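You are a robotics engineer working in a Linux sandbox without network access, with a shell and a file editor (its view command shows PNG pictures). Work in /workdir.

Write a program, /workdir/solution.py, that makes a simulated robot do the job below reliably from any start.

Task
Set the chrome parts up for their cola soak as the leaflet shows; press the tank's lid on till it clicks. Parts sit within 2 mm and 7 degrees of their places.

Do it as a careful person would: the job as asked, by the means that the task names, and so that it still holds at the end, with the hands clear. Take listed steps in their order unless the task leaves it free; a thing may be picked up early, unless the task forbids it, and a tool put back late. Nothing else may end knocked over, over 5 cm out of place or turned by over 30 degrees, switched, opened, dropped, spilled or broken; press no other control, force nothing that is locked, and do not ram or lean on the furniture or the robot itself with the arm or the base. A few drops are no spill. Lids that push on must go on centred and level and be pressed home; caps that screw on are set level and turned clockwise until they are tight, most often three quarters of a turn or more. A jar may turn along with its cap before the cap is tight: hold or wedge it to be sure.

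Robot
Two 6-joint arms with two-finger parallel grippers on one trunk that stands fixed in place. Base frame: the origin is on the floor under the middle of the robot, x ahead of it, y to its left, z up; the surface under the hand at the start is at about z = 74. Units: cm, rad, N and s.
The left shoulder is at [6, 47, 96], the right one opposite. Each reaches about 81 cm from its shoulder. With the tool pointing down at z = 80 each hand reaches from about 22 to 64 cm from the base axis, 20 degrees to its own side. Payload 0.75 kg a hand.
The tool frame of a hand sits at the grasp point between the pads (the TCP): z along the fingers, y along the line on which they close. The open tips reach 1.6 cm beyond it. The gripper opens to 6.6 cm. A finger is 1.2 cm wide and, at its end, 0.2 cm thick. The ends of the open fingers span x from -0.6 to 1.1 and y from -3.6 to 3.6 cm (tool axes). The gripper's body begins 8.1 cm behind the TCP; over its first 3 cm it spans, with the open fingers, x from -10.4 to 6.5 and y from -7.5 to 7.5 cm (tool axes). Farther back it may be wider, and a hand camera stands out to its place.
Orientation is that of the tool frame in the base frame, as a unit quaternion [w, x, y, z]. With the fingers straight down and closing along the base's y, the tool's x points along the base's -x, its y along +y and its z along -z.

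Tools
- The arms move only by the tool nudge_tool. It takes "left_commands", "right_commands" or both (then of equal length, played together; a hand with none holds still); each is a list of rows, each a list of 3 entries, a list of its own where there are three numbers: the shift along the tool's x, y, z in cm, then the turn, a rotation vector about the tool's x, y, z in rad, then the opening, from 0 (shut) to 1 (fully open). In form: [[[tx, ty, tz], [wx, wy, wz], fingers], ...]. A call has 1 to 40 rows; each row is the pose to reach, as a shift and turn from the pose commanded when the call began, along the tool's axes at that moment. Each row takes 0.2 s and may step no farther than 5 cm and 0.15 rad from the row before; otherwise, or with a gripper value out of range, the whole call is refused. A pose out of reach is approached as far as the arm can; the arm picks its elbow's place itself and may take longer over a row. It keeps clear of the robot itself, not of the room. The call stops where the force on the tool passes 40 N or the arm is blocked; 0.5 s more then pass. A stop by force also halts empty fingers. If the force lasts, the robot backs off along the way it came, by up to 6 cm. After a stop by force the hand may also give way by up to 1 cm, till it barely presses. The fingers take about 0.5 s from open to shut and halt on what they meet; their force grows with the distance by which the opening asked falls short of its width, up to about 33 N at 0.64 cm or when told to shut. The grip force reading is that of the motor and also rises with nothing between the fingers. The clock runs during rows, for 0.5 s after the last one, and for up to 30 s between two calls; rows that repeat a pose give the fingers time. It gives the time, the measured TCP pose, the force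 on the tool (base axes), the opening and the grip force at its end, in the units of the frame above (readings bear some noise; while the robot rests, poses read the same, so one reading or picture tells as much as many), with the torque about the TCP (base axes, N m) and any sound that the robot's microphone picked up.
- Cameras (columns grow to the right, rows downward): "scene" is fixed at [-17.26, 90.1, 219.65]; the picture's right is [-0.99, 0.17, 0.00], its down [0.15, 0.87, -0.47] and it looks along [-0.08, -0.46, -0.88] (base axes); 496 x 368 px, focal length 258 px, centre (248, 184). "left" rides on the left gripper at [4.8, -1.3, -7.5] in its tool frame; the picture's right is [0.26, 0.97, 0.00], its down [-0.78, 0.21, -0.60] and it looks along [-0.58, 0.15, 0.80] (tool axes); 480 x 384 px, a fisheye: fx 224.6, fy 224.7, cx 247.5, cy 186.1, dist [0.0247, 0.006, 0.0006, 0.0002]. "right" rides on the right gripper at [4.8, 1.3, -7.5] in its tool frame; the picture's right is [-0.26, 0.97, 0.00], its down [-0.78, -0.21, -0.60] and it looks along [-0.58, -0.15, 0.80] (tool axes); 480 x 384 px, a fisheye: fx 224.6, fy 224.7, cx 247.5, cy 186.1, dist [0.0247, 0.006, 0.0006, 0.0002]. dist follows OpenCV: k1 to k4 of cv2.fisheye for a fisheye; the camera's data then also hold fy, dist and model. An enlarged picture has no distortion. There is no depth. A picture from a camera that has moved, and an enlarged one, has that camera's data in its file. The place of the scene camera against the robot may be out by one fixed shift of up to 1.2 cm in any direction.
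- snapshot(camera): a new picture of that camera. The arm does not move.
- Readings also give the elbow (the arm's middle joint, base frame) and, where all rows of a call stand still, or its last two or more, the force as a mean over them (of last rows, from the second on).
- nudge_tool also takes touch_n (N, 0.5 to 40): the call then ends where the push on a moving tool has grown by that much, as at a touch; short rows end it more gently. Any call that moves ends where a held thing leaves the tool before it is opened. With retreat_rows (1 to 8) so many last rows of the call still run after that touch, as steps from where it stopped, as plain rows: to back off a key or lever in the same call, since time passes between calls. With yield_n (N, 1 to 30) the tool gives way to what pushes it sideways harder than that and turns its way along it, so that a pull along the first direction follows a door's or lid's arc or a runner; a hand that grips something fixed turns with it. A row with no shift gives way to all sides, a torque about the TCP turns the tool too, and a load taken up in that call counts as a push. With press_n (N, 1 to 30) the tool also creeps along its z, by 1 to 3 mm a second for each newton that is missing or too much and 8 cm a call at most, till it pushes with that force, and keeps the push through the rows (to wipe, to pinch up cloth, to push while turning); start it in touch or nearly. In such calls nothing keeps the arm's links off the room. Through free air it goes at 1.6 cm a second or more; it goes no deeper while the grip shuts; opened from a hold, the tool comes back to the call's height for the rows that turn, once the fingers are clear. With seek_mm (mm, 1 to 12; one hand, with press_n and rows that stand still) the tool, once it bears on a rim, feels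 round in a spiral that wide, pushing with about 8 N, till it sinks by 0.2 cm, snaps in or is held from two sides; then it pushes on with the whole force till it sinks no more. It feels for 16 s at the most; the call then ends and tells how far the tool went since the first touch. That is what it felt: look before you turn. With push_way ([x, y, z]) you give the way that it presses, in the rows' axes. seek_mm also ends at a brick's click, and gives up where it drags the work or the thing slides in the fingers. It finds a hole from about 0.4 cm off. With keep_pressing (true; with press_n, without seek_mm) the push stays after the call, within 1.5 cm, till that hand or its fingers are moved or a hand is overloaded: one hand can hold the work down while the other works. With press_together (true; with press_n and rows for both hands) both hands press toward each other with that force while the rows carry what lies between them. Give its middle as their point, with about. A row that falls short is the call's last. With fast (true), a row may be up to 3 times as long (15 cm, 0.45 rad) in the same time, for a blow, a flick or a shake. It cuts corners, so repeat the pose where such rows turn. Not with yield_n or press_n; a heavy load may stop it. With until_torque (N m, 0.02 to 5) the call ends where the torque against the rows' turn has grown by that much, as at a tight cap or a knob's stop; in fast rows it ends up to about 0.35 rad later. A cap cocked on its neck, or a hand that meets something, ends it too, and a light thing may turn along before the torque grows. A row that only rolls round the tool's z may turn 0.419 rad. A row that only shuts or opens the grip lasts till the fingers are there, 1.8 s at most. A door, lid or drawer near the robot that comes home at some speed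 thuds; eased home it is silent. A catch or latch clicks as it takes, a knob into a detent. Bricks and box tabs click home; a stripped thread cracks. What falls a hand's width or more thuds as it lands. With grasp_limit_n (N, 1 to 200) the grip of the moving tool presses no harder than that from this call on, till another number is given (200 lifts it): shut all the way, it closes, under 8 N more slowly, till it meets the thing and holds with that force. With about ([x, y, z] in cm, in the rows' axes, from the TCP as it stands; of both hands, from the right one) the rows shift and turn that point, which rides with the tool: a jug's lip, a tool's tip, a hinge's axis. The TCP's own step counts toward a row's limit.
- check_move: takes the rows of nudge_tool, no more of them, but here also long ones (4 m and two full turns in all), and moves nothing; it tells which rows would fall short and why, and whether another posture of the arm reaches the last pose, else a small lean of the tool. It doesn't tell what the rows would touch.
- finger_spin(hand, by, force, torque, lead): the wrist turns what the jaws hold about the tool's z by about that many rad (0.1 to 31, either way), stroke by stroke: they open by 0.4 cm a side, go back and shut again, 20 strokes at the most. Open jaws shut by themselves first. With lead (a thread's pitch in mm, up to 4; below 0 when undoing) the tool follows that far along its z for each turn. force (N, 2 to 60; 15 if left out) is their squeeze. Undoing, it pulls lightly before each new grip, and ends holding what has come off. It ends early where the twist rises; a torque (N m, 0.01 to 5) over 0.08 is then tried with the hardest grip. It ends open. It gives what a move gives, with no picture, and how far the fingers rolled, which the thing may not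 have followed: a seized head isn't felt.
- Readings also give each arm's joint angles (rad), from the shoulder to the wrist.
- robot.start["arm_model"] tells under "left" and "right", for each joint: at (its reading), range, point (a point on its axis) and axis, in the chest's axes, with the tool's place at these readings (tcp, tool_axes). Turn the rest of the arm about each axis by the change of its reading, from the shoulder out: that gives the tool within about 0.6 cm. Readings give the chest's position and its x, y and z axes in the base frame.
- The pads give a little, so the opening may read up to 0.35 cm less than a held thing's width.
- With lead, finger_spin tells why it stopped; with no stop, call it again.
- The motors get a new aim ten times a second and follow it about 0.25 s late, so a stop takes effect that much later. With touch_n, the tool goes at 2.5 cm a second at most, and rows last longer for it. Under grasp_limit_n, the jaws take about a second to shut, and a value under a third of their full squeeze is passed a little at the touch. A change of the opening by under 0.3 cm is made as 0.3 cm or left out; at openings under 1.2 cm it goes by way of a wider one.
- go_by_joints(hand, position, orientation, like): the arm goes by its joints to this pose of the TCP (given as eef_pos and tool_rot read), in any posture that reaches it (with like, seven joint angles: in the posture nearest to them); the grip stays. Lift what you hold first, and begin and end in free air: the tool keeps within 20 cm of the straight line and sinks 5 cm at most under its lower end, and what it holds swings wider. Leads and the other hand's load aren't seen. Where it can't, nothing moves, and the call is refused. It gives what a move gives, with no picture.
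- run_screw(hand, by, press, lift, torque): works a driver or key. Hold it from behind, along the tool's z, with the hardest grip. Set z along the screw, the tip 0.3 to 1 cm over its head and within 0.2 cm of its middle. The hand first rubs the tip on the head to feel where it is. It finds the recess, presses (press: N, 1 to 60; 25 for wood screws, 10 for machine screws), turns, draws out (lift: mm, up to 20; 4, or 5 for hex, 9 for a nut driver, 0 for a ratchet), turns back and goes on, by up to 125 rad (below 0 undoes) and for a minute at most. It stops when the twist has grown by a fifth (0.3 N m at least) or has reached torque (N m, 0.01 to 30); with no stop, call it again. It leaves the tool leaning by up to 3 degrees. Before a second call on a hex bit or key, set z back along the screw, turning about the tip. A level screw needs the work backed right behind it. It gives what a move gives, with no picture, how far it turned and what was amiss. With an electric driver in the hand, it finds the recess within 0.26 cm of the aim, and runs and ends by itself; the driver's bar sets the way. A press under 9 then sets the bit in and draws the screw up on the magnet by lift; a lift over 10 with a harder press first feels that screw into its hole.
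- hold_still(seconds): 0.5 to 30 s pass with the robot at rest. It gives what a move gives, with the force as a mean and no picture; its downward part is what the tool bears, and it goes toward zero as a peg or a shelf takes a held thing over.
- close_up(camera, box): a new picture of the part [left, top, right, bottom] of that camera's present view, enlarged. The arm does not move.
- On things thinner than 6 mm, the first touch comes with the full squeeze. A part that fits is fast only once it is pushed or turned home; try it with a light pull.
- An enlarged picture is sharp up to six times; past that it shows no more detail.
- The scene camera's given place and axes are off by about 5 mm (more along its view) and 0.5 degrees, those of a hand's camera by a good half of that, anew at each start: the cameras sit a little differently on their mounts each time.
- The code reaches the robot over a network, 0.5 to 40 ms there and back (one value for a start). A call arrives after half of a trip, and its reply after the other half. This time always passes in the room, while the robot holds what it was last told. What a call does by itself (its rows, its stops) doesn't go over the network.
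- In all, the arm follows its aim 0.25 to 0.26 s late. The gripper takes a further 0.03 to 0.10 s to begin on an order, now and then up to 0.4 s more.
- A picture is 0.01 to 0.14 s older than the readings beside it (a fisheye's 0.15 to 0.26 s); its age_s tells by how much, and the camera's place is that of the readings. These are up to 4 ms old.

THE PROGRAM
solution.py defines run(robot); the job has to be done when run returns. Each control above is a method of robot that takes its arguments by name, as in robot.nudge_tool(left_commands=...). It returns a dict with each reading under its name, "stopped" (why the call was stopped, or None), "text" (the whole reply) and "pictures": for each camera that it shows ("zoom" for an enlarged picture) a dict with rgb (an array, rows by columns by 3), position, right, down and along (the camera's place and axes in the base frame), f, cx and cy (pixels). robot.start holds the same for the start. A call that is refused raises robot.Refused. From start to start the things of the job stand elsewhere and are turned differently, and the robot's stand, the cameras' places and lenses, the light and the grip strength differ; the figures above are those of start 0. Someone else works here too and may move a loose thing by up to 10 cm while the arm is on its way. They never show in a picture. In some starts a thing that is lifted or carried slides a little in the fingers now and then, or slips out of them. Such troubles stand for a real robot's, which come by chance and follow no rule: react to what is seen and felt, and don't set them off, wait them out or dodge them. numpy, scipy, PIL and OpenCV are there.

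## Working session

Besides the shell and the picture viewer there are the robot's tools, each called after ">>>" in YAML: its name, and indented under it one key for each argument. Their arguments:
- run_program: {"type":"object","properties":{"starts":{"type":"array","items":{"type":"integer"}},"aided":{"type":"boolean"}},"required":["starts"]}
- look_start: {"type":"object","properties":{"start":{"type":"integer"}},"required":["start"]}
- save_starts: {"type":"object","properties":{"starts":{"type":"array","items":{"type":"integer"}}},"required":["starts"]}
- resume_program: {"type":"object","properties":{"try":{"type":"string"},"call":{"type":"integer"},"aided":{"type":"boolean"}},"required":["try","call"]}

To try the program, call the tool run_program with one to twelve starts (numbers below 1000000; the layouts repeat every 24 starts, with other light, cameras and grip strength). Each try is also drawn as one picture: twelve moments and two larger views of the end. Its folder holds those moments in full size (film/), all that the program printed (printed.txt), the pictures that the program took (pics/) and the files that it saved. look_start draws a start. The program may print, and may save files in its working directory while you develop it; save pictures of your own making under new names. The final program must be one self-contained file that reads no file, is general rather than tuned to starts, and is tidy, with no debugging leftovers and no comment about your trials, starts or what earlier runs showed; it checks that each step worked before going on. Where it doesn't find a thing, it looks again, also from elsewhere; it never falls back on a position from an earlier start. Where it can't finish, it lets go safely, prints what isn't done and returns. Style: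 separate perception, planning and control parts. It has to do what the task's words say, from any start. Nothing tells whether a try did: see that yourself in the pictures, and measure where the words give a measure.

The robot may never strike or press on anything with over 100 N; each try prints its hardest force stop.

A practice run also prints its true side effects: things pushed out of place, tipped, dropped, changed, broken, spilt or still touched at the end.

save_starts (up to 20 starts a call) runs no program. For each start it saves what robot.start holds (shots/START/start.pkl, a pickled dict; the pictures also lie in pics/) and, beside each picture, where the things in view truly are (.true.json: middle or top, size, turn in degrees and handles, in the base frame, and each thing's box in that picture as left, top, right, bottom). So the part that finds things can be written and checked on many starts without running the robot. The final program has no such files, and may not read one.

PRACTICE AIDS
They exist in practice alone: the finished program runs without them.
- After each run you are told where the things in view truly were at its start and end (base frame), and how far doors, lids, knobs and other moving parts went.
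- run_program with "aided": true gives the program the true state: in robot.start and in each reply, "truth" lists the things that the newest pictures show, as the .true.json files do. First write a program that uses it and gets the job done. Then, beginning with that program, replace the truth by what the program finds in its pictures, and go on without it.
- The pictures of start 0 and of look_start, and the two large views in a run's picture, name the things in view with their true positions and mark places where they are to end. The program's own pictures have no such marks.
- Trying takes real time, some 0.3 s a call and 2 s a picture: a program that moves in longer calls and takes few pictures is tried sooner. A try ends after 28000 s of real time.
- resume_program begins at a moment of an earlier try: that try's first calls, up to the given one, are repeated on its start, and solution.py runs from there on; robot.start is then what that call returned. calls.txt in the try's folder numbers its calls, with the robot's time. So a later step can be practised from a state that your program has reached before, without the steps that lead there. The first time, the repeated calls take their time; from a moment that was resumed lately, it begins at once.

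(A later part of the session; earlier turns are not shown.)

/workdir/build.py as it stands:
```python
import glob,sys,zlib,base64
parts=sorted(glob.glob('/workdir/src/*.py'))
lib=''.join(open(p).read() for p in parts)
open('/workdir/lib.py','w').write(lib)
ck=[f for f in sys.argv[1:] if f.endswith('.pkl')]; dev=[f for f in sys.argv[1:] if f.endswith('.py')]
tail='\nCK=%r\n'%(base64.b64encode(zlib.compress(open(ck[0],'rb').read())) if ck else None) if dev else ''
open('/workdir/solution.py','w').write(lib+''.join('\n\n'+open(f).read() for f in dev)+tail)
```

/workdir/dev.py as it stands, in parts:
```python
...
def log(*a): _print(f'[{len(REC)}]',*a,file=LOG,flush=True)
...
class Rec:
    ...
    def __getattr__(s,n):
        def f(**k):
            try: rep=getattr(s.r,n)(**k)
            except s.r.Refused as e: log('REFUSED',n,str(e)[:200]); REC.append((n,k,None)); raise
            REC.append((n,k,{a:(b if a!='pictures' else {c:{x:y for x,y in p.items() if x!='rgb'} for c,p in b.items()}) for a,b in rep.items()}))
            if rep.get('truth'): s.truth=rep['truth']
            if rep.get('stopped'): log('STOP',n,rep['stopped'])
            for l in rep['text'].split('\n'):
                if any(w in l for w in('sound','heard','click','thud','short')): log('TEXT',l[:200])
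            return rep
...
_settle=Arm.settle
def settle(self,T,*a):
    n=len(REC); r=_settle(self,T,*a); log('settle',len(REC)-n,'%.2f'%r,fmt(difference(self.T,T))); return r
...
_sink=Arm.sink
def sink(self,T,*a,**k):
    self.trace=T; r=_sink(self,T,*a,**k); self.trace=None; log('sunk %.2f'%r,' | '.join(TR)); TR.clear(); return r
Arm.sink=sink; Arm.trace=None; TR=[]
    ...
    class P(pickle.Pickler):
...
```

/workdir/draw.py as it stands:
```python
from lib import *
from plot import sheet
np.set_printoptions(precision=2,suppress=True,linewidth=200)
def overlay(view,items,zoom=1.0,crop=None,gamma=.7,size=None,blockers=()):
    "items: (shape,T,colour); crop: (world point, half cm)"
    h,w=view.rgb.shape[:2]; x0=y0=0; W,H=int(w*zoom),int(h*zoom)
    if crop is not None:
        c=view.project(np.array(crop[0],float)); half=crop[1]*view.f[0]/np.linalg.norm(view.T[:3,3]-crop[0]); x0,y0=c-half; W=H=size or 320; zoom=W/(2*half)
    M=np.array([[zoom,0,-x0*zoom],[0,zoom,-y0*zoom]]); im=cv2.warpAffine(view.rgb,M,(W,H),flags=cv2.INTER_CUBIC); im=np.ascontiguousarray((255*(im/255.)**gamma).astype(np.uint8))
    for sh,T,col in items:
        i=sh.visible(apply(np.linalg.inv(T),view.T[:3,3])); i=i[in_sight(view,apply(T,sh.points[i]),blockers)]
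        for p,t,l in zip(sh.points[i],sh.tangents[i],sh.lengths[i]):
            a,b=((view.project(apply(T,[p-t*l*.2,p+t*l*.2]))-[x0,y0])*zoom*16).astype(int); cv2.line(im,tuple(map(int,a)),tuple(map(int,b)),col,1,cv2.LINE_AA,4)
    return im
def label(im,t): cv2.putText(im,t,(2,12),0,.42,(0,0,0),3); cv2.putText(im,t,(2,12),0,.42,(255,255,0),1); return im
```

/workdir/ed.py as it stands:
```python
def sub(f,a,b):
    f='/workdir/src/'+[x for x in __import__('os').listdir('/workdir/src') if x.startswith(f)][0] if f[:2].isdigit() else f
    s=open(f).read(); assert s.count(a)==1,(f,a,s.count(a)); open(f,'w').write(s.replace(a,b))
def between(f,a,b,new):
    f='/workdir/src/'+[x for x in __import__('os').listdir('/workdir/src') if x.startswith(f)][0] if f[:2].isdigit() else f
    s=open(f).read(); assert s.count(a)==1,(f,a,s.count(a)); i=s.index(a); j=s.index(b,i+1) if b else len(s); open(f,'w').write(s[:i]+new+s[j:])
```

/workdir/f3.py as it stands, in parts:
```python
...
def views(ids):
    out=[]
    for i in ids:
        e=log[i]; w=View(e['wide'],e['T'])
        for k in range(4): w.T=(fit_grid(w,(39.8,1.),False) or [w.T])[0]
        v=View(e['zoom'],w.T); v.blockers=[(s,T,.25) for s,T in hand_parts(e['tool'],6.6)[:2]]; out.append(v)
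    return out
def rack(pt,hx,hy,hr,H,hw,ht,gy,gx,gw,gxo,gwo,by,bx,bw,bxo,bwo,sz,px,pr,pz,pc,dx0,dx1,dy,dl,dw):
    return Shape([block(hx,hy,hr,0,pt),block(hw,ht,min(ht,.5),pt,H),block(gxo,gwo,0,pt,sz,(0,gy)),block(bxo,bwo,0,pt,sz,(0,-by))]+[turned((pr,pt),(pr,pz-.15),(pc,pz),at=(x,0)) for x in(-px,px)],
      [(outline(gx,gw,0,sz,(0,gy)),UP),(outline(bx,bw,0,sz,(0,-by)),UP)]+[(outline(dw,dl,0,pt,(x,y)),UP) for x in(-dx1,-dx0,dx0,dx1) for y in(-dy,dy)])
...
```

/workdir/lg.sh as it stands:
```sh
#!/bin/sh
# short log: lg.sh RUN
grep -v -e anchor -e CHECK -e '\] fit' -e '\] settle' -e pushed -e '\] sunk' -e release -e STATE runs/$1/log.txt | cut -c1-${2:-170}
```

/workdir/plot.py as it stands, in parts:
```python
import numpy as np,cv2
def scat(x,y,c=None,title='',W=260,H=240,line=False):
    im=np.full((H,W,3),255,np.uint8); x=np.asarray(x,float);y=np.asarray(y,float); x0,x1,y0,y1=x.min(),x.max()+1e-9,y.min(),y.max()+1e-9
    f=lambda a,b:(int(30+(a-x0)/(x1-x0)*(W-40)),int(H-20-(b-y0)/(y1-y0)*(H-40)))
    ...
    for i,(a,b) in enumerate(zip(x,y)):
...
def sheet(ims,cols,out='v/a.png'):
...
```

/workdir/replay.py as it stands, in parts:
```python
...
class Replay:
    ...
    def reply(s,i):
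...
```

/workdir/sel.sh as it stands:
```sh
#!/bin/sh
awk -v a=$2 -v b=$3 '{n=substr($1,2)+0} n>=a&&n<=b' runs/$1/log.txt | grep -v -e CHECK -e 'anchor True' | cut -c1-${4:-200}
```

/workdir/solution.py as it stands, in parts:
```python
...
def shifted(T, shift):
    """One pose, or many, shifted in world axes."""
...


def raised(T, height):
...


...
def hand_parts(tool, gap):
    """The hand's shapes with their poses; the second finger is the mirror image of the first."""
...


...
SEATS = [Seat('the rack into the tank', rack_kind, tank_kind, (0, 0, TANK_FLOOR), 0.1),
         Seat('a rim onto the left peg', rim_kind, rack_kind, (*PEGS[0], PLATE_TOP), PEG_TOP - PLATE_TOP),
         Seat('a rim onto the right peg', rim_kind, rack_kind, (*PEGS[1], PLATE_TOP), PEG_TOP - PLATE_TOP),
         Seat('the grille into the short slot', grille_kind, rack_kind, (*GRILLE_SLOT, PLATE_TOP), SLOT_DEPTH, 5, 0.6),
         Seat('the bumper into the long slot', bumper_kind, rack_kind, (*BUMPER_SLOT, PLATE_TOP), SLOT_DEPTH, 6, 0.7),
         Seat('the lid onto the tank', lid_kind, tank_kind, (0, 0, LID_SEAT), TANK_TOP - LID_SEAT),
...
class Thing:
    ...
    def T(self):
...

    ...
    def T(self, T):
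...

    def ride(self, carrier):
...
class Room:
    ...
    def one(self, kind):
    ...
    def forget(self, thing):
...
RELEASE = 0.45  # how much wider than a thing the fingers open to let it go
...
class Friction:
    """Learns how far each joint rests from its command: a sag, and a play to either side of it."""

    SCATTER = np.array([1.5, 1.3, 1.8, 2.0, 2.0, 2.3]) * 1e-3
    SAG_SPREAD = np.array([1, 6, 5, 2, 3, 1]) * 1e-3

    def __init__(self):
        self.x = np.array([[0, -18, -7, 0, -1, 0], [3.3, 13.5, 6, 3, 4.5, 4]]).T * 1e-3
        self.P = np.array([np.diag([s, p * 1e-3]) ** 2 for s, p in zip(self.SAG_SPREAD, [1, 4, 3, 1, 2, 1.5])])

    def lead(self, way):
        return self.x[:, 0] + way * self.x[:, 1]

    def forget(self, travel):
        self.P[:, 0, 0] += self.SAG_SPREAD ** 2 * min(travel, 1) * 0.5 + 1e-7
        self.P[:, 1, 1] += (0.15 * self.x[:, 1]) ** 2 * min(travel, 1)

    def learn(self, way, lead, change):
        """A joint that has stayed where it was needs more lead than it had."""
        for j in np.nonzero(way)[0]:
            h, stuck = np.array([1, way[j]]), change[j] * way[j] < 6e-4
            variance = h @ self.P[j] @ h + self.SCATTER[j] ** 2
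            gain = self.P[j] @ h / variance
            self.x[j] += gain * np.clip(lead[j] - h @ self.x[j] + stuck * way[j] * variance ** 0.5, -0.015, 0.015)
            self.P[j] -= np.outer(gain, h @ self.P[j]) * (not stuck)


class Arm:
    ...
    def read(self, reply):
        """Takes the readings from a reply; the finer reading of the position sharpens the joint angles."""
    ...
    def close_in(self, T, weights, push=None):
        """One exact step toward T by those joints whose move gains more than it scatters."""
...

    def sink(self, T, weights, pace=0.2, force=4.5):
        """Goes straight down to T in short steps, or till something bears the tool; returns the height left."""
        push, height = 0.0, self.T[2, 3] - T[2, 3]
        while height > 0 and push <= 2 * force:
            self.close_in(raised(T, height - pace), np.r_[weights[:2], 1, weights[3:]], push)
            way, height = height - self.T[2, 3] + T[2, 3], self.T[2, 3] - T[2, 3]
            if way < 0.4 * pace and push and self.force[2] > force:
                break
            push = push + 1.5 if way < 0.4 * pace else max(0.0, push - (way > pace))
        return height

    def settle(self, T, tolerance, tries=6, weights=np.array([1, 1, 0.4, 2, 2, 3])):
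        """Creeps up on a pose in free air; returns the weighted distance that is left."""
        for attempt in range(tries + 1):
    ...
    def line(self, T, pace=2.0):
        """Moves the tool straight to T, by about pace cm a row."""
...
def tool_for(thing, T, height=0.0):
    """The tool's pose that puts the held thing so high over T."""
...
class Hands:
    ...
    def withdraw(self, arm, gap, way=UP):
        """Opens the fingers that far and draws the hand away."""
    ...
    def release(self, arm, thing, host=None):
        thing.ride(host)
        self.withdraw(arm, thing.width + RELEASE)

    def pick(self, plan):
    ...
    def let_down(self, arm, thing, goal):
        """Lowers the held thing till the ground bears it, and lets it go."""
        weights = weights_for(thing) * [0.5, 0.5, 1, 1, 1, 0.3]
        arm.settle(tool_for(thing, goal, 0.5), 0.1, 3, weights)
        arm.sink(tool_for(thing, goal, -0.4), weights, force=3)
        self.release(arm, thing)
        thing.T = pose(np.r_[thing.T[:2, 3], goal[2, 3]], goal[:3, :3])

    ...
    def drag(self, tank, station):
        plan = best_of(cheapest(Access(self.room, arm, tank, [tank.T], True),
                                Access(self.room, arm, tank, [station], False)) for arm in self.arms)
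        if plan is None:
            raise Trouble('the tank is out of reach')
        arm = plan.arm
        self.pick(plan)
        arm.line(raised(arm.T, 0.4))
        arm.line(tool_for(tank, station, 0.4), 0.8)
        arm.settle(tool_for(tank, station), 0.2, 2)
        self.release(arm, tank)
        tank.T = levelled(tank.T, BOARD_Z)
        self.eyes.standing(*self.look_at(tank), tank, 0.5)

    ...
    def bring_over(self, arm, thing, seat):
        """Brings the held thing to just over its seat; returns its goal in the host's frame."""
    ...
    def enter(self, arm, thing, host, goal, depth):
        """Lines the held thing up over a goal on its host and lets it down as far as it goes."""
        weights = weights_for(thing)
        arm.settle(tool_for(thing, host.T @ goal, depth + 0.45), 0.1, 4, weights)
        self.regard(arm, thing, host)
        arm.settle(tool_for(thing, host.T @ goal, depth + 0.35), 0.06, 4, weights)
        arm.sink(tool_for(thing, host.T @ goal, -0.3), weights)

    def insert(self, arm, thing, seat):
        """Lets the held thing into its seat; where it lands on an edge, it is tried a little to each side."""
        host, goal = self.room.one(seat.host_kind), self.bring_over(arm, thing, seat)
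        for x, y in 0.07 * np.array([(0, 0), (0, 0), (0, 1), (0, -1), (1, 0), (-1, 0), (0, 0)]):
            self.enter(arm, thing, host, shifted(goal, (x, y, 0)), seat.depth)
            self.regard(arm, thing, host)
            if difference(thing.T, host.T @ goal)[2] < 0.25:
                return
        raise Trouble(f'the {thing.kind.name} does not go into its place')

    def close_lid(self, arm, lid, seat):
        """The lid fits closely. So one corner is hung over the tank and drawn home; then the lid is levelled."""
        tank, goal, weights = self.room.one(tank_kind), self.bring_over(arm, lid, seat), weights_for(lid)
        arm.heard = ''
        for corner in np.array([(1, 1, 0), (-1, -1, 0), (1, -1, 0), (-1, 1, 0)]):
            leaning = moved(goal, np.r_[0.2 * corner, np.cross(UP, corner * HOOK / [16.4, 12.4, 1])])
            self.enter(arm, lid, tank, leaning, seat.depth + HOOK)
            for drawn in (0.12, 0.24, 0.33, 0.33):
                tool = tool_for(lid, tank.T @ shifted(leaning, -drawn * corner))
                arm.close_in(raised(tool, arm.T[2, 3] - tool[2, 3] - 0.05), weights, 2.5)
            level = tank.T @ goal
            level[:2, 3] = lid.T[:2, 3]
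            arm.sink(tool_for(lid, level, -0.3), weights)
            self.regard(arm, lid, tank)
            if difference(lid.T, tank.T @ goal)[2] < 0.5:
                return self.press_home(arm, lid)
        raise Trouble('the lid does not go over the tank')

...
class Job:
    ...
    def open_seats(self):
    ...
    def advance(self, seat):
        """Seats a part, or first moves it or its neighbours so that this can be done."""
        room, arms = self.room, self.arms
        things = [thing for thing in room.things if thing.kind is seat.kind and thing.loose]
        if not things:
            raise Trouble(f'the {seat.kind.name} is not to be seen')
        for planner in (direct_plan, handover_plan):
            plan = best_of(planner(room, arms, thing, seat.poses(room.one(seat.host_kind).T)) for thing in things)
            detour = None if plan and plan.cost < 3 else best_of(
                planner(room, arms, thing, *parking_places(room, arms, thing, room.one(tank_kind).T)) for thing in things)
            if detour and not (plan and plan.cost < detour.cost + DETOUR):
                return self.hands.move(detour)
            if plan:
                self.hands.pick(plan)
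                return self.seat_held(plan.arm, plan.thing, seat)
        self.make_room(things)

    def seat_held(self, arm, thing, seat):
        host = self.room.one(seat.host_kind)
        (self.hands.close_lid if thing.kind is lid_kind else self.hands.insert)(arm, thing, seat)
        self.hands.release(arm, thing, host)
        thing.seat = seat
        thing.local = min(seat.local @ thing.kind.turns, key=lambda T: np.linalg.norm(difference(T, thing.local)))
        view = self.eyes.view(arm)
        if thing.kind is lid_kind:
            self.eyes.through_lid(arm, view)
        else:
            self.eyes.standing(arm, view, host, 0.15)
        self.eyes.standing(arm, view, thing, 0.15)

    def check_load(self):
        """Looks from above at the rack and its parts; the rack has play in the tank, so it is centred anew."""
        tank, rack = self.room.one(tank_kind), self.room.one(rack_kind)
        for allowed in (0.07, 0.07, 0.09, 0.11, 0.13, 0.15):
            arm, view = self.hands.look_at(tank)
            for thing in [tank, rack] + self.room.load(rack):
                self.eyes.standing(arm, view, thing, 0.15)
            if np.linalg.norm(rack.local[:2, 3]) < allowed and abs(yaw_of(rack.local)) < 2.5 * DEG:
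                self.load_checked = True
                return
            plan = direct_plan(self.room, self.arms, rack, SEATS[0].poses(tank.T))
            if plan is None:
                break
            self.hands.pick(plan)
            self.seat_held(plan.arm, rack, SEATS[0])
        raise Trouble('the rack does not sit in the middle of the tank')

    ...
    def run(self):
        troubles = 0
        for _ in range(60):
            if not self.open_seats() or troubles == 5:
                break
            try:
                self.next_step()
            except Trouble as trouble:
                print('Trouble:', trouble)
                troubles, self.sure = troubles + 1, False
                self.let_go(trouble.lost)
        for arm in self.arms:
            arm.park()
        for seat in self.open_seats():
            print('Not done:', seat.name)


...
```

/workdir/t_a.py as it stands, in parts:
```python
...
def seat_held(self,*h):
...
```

```bash
cd /workdir && cat > fx.py <<'E'
# fx.py RUN pattern [a b]: crops of the fits whose log line matches
import sys,re,cv2,numpy as np
from plot import sheet
d='runs/'+sys.argv[1]; L=[l for l in open(d+'/log.txt') if re.match(r'\[\d+\] fit ',l)]; a,b=map(int,sys.argv[3:5]) if sys.argv[3:] else (0,1e9); ims=[]; last=None
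for k,l in enumerate(L):
    n=int(l[1:l.index(']')])
    if re.search(sys.argv[2],l) and a<=n<=b and l[:20]!=last:
        last=l[:20]; im=cv2.imread(f'{d}/fits{k//24}.jpg')[...,::-1]; i,j=divmod(k%24,6); ims.append(im[i*300:i*300+300,j*300:j*300+300])
print(len(ims)); sheet(ims[:24],6)
E
python3 fx.py 025_start5 bumper
```

```text
27
```

View /workdir/v/a.png

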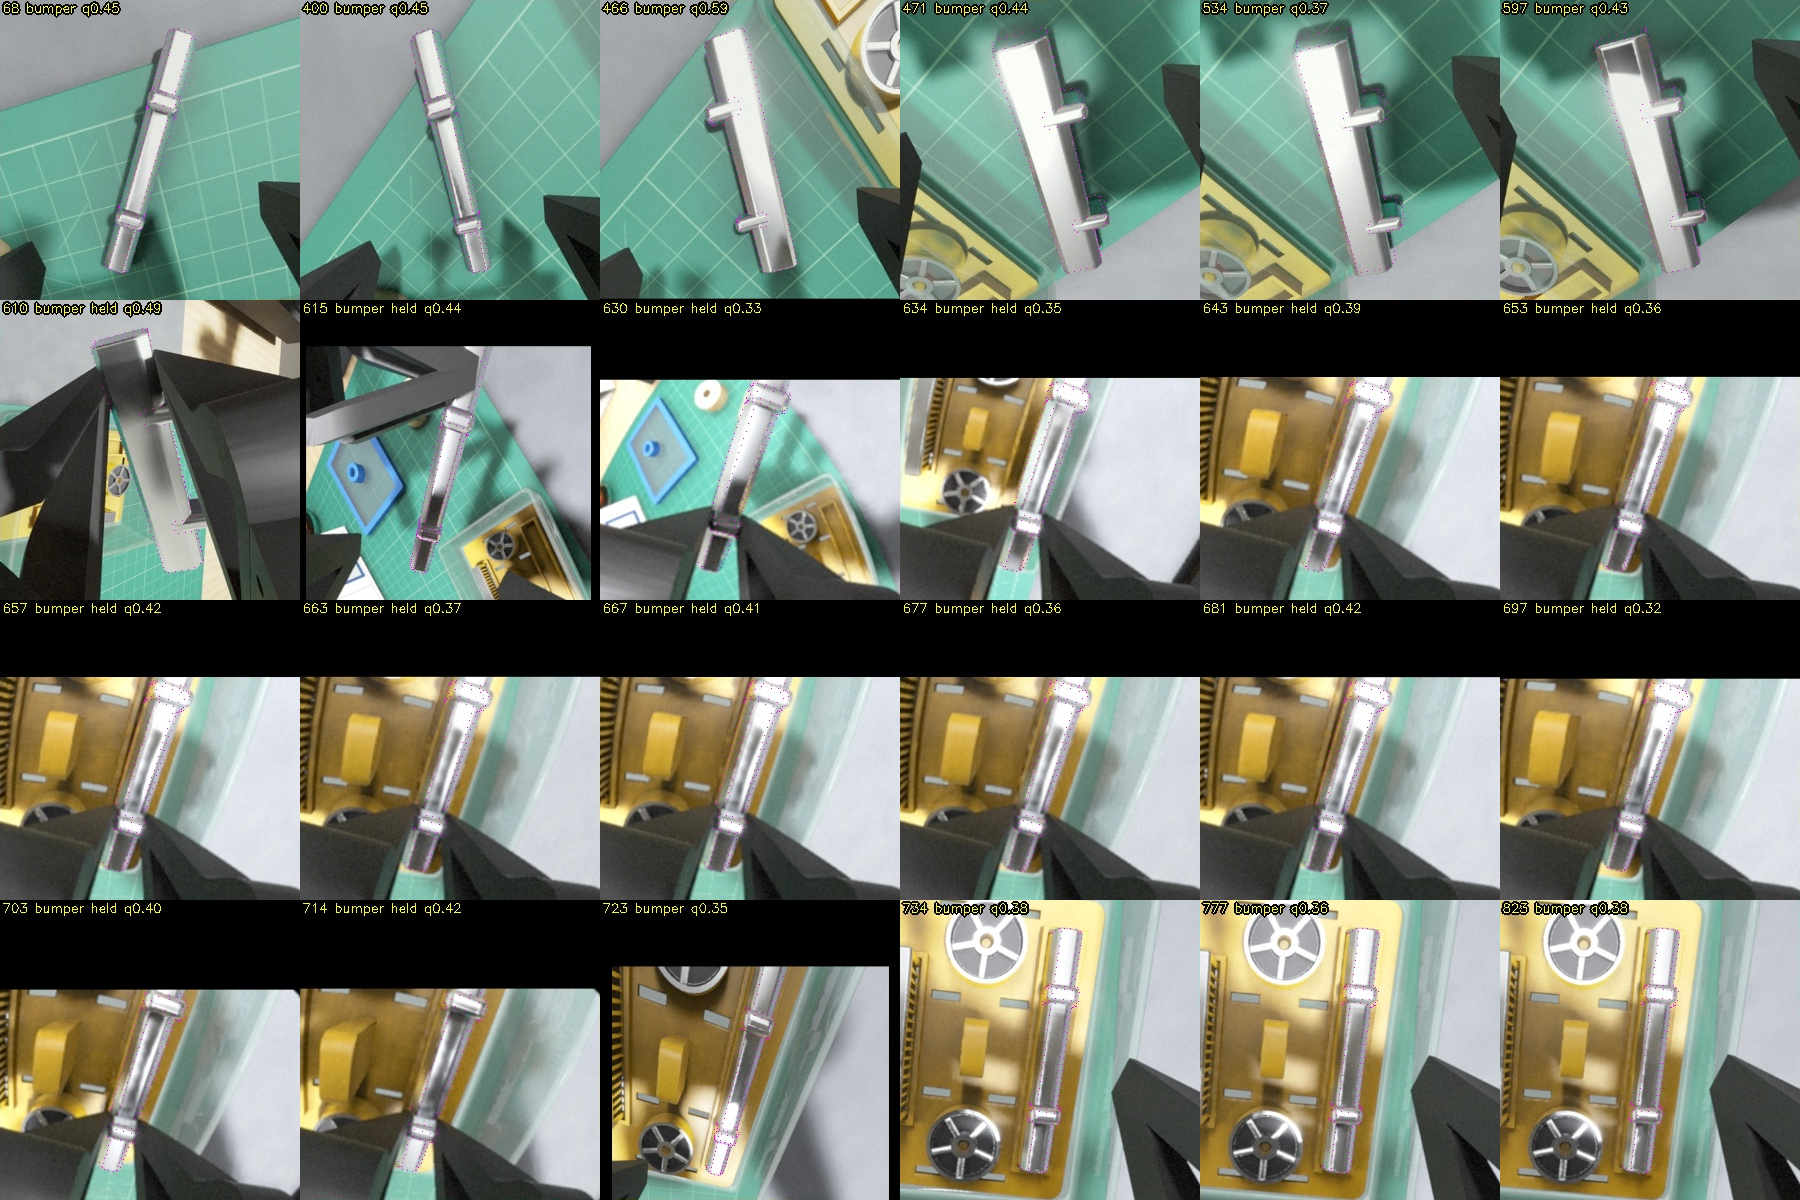

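```bash
cd /workdir && cat >> dev.py <<'E'
FITS=[]
_fit2=fit_shape
def fit_shape(shape,guess,views,spread,blockers=(),starts=4):
    f=_fit2(shape,guess,views,spread,blockers,starts)
    if CUR[0]:
        nm={id(v):k for k,v in globals().items() if isinstance(v,Shape)}; v=views[0]
        FITS.append(dict(n=len(REC),name=CUR[0],guess=guess,spread=spread,T=f.T,q=f.quality,cam=v.T,zoom=v.dist is None,blockers=[(nm[id(s)],T,m) for s,T,m in list(blockers)+v.blockers]))
    return f
_finish=finish
def finish(robot):
    pickle.dump(FITS,open('fits.pkl','wb')); _finish(robot)
E
python3 - <<'E'
from replay import *
ims=[]
R=Replay('runs/025_start5')
for n in (68,466,597,734):
    im=R.reply(n-1)['pictures']; p=list(im.values())[0]; print(n,list(im),p['rgb'].shape); ims.append(p['rgb'])
R=Replay('runs/025_start9')
import subprocess
for l in open('runs/025_start9/log.txt'):
    if 'fit bumper' in l: print(l.strip())
sheet([cv2.resize(i,(800,800),interpolation=cv2.INTER_CUBIC) for i in ims[:2]],2)
E
cat tune.py | head -50
```

```text
68 ['zoom'] (480, 480, 3)
466 ['zoom'] (480, 480, 3)
597 ['zoom'] (480, 480, 3)
734 ['zoom'] (480, 480, 3)
[68] fit bumper q0.39 seen 36 (0.8 1.3 1.3 mm; -0.8 0.1 0.6 deg)
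[357] fit bumper q0.31 seen 45 (-0.6 0.9 1.7 mm; 0.0 1.5 -0.1 deg)
[369] fit bumper held q0.48 seen 28 (0.4 0.1 -0.5 mm; -0.8 -0.4 -1.0 deg)
[369] fit bumper held q0.51 seen 27 (0.5 0.8 -1.1 mm; -0.3 -0.6 -1.5 deg)
[374] fit bumper held q0.43 seen 55 (-0.6 0.5 0.4 mm; 1.5 1.0 0.9 deg)
[390] fit bumper held q0.40 seen 43 (-2.0 0.4 1.3 mm; -0.5 0.7 -1.6 deg)
[390] fit bumper held q0.46 seen 43 (-3.0 1.7 3.5 mm; -1.6 3.4 -3.3 deg)
[394] fit bumper held q0.38 seen 43 (-0.7 0.3 -2.2 mm; 1.1 -0.0 -0.7 deg)
[394] fit bumper held q0.39 seen 44 (-0.6 1.4 -2.9 mm; 4.3 -0.7 -1.3 deg)
[403] fit bumper held q0.43 seen 43 (1.0 0.0 -0.8 mm; 0.5 -1.0 1.2 deg)
[403] fit bumper held q0.44 seen 41 (1.1 0.8 -1.2 mm; 2.9 -1.5 0.8 deg)
[420] fit bumper held q0.46 seen 37 (-1.3 0.2 0.7 mm; 0.8 1.7 -0.9 deg)
[420] fit bumper held q0.46 seen 37 (-1.3 0.3 0.7 mm; 1.2 1.6 -1.0 deg)
[429] fit bumper q0.42 seen 48 (-0.5 -0.6 0.0 mm; 0.1 0.2 0.1 deg)
[440] fit bumper q0.41 seen 50 (0.4 0.3 0.1 mm; 0.1 0.2 0.2 deg)
[484] fit bumper q0.43 seen 50 (-0.4 0.4 0.1 mm; 0.2 0.2 -0.3 deg)
[528] fit bumper q0.43 seen 50 (-0.1 0.0 0.1 mm; 0.2 0.2 0.0 deg)
[573] fit bumper q0.42 seen 50 (-0.1 -0.1 0.1 mm; 0.1 0.2 -0.1 deg)
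from draw import *
def total(shape,cases,blur):
    s=w=0
    for c in cases:
        e=Edges(shape,c['T'],c['views'],np.eye(6)*np.r_[[.03]*3,[1e-4]*3],c.get('blockers',())); s+=e.score(np.zeros(6),blur); w+=e.weights.sum()
    return s/w
def tune(make,par,cases,sweeps=3,step=.04,fixed=(),after=None):
    par=dict(par)
    for it in range(sweeps):
        sh=make(**par)
        for c in cases: c['fit']=fit_shape(sh,c['guess'],c['views'],c['spread'],c.get('blockers',())); c['T']=c['fit'].T
        if after: after(cases)
        blur=.06*.6**it
        for k in par:
            if k in fixed: continue
            ds=np.array([-3,-2,-1,0,1,2,3])*step*.7**it; sc=[]
            for d in ds:
                try: sc.append(total(make(**{**par,k:par[k]+d}),cases,blur))
                except Exception as e: sc.append(0)
            sc=np.array(sc)-1e-4*abs(ds)/step; i=int(np.argmax(sc)); d=ds[i]
            if 0<i<6: d+=(ds[1]-ds[0])*.5*(sc[i-1]-sc[i+1])/(sc[i-1]-2*sc[i]+sc[i+1])
            par[k]=round(float(par[k]+d),3)
        print(it,par,'q',np.round(np.percentile([c['fit'].quality for c in cases],[0,50,100]),2),flush=True)
    return par
```

View /workdir/v/a.png

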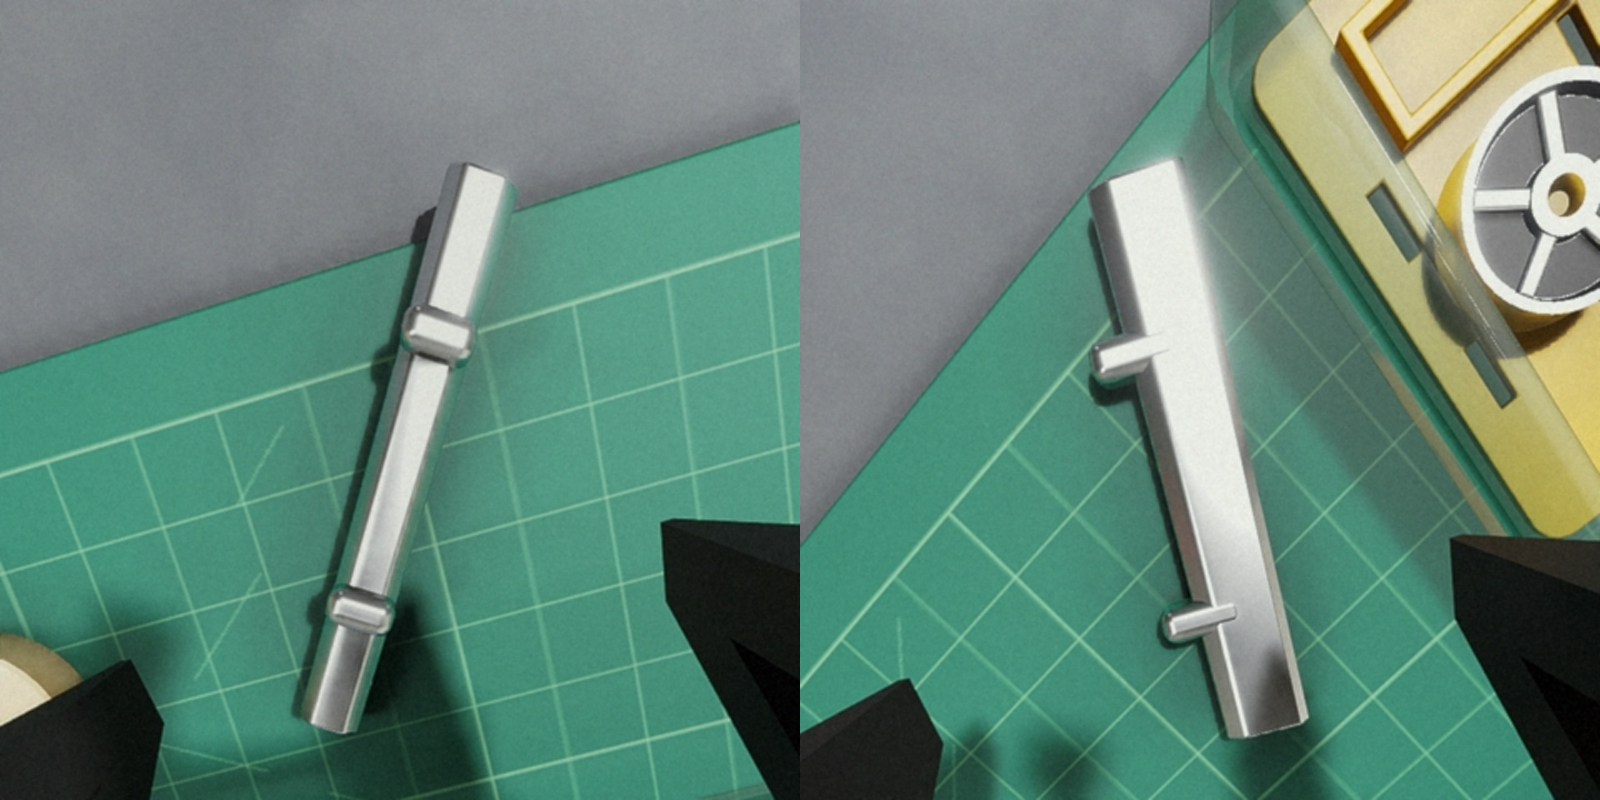

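```bash
cd /workdir && python3 - <<'E'
from ed import *
between('70',"    SCATTER = np.array(","    def lead(",'''    SCATTER = np.array([1.5, 1.3, 1.8, 2.2, 2.4, 2.5]) * 1e-3
    USUAL = np.array([[0, -23, -8, 1, -1, 0], [2.2, 16.5, 4.5, 2.5, 3, 3]]).T * 1e-3
    SPREAD = np.array([[1, 5, 4, 2, 2.5, 1.2], [0.8, 2.5, 2, 1, 1.3, 1.2]]).T * 1e-3

    def __init__(self):
        self.x = self.USUAL.copy()
        self.P = np.array([np.diag(spread ** 2) for spread in self.SPREAD])

''')
between('70',"    def forget(self, travel):","    def learn(",'''    def forget(self, travel):
        self.P[:, [0, 1], [0, 1]] += self.SPREAD ** 2 * (0.5 * min(travel, 1) + 0.005)

''')
sub('70',"            self.P[j] -= np.outer(gain, h @ self.P[j]) * (not stuck)\n","            self.P[j] -= np.outer(gain, h @ self.P[j]) * (not stuck)\n        self.x = np.clip(self.x, self.USUAL - 2.5 * self.SPREAD, self.USUAL + 2.5 * self.SPREAD)\n")
between('70',"    def sink(self,","    def settle(",'''    def sink(self, T, weights, pace=0.2, force=4.5):
        """Goes straight down toward T in short steps, till something bears the tool or it is well under T."""
        push, stalled, height = 0.0, False, self.T[2, 3] - T[2, 3]
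        while height > -0.35 and push <= 11:
            ahead = 0 if stalled else np.clip(height, 0.05, pace)
            self.close_in(raised(T, height - ahead), np.r_[weights[:2], 1, weights[3:]], push)
            way, height = height - self.T[2, 3] + T[2, 3], self.T[2, 3] - T[2, 3]
            stalled = way < 0.3 * pace
            if stalled and push and self.force[2] > force:
                break
            push = push + 2.6 if stalled else max(0.0, push - 2)

''')
sub('80',"arm.sink(tool_for(thing, goal, -0.4), weights, force=3)","arm.sink(tool_for(thing, goal), weights, force=3)")
sub('80',"arm.sink(tool_for(thing, host.T @ goal, -0.3), weights)","arm.sink(tool_for(thing, host.T @ goal), weights)")
sub('80',"arm.sink(tool_for(lid, level, -0.3), weights)","arm.sink(tool_for(lid, level), weights)")
sub('80',"        arm.settle(tool_for(tank, station), 0.2, 2)\n","        arm.line(tool_for(tank, station))\n")
sub('80','''        thing.ride(host)
        self.withdraw(arm, thing.width + RELEASE)
''','''        """Lets a thing go, with the fingers as wide as there is room for."""
        thing.ride(host)
        gaps = [gap for gap in thing.width + np.array([0.8, 1.2, 1.6])
                if self.room.gaps(hand_parts(arm.T, gap)[:2], [thing]).min() > 0.25]
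        self.withdraw(arm, max(gaps, default=thing.width + RELEASE))
''')
sub('80','''    def insert(self, arm, thing, seat):''','''    def insert(self, arm, thing, seat, offset=(0, 0, 0)):''')
sub('80',"        host, goal = self.room.one(seat.host_kind), self.bring_over(arm, thing, seat)\n        for x, y","        host, goal = self.room.one(seat.host_kind), shifted(self.bring_over(arm, thing, seat), offset)\n        for x, y")
sub('90','''    def seat_held(self, arm, thing, seat):
        host = self.room.one(seat.host_kind)
        (self.hands.close_lid if thing.kind is lid_kind else self.hands.insert)(arm, thing, seat)
''','''    def seat_held(self, arm, thing, seat, offset=(0, 0, 0)):
        host = self.room.one(seat.host_kind)
        if thing.kind is lid_kind:
            self.hands.close_lid(arm, thing, seat)
        else:
            self.hands.insert(arm, thing, seat, offset)
''')
sub('90',"        for allowed in (0.07, 0.07, 0.09, 0.11, 0.13, 0.15):","        offset = np.zeros(3)\n        for attempt, allowed in enumerate((0.09, 0.09, 0.1, 0.11, 0.13, 0.15)):")
sub('90',"            self.hands.pick(plan)\n            self.seat_held(plan.arm, rack, SEATS[0])","            offset[:2] -= 0.6 * rack.local[:2, 3] * (attempt > 0)\n            self.hands.pick(plan)\n            self.seat_held(plan.arm, rack, SEATS[0], offset.clip(-0.15, 0.15))")
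sub('90',"for _ in range(60):\n            if not self.open_seats() or troubles == 5:","for _ in range(80):\n            if not self.open_seats() or troubles == 7:")
sub('dev.py',"log('sunk %.2f'%r,' | '.join(TR))","log('sunk %.2f'%(self.T[2,3]-T[2,3]),' | '.join(TR))")
E
python3 build.py dev.py t_a.py; python3 -c "import ast;ast.parse(open('solution.py').read())"; ./lg.sh 025_start9 | tail -32; ./lg.sh 025_start1 | tail -22
```

```text
[68] bring_tank
[68] move left funnel 0.7 tilt 10
[68] pick left funnel 0.7 tilt 10
[100] move right grille 1.2 tilt 12
[100] pick right grille 1.2 tilt 12
[136] drag tank 
[136] pick left tank 0.5 tilt 13
[162] pick left rack 2.6 tilt 13
[174] insert left rack rack
[204] pick left rim 0.5 tilt 6
[216] insert left rim rim
[256] pick left rim 0.7 tilt 13
[267] insert left rim rim
[303] pick left grille 1.0 tilt 13
[313] insert left grille grille
[350] pick left bumper 2.6 tilt 42
[350] hand_over left bumper 2.6 tilt 42
[350] pick right bumper 0.2 tilt 2
[390] insert left bumper bumper
[429] check_load
[440] pick left rack 0.2 tilt 13
[451] insert left rack rack
[484] pick left rack 0.2 tilt 13
[495] insert left rack rack
[528] pick left rack 0.2 tilt 13
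[541] insert left rack rack
[573] pick right lid 1.7 tilt 28
[584] close_lid right lid lid
[626] TEXT heard: snap
[626] pressed 0.6 -0.1 1.6 p6.0 F6 | 0.6 -0.1 1.6 p10.0 F8 | 0.6 -0.4 1.1 p14.0 F14 | 0.6 -0.4 1.0 p18.0 F15 | 0.7 -0.4 0.8 p22.0 F18 | 0.4 -0.8 -0.1 p26.0 F19
[635] pick left funnel 0.2 tilt 13
[649] insert left funnel funnel
[68] bring_tank
[68] drag tank 
[68] pick right tank 0.7 tilt 20
[94] pick left rack 1.1 tilt 28
[107] insert left rack rack
[136] pick left rim 1.0 tilt 6
[148] insert left rim rim
[191] pick left rim 1.6 tilt 20
[202] insert left rim rim
[240] pick left grille 2.5 tilt 25
[251] insert left grille grille
[288] pick right bumper 0.5 tilt 14
[303] insert right bumper bumper
[337] check_load
[348] pick left rack 0.6 tilt 20
[359] insert left rack rack
[391] pick right lid 1.5 tilt 28
[402] close_lid right lid lid
[488] TEXT heard: snap
[488] pressed 0.3 -0.6 2.5 p6.0 F4 | 0.6 -0.8 1.5 p10.0 F8 | 0.8 -0.7 1.2 p14.0 F13 | 0.7 -0.8 0.9 p18.0 F18 | 1.1 -0.7 -0.0 p22.0 F17
[496] pick right funnel 0.5 tilt 28
[508] insert right funnel funnel
```

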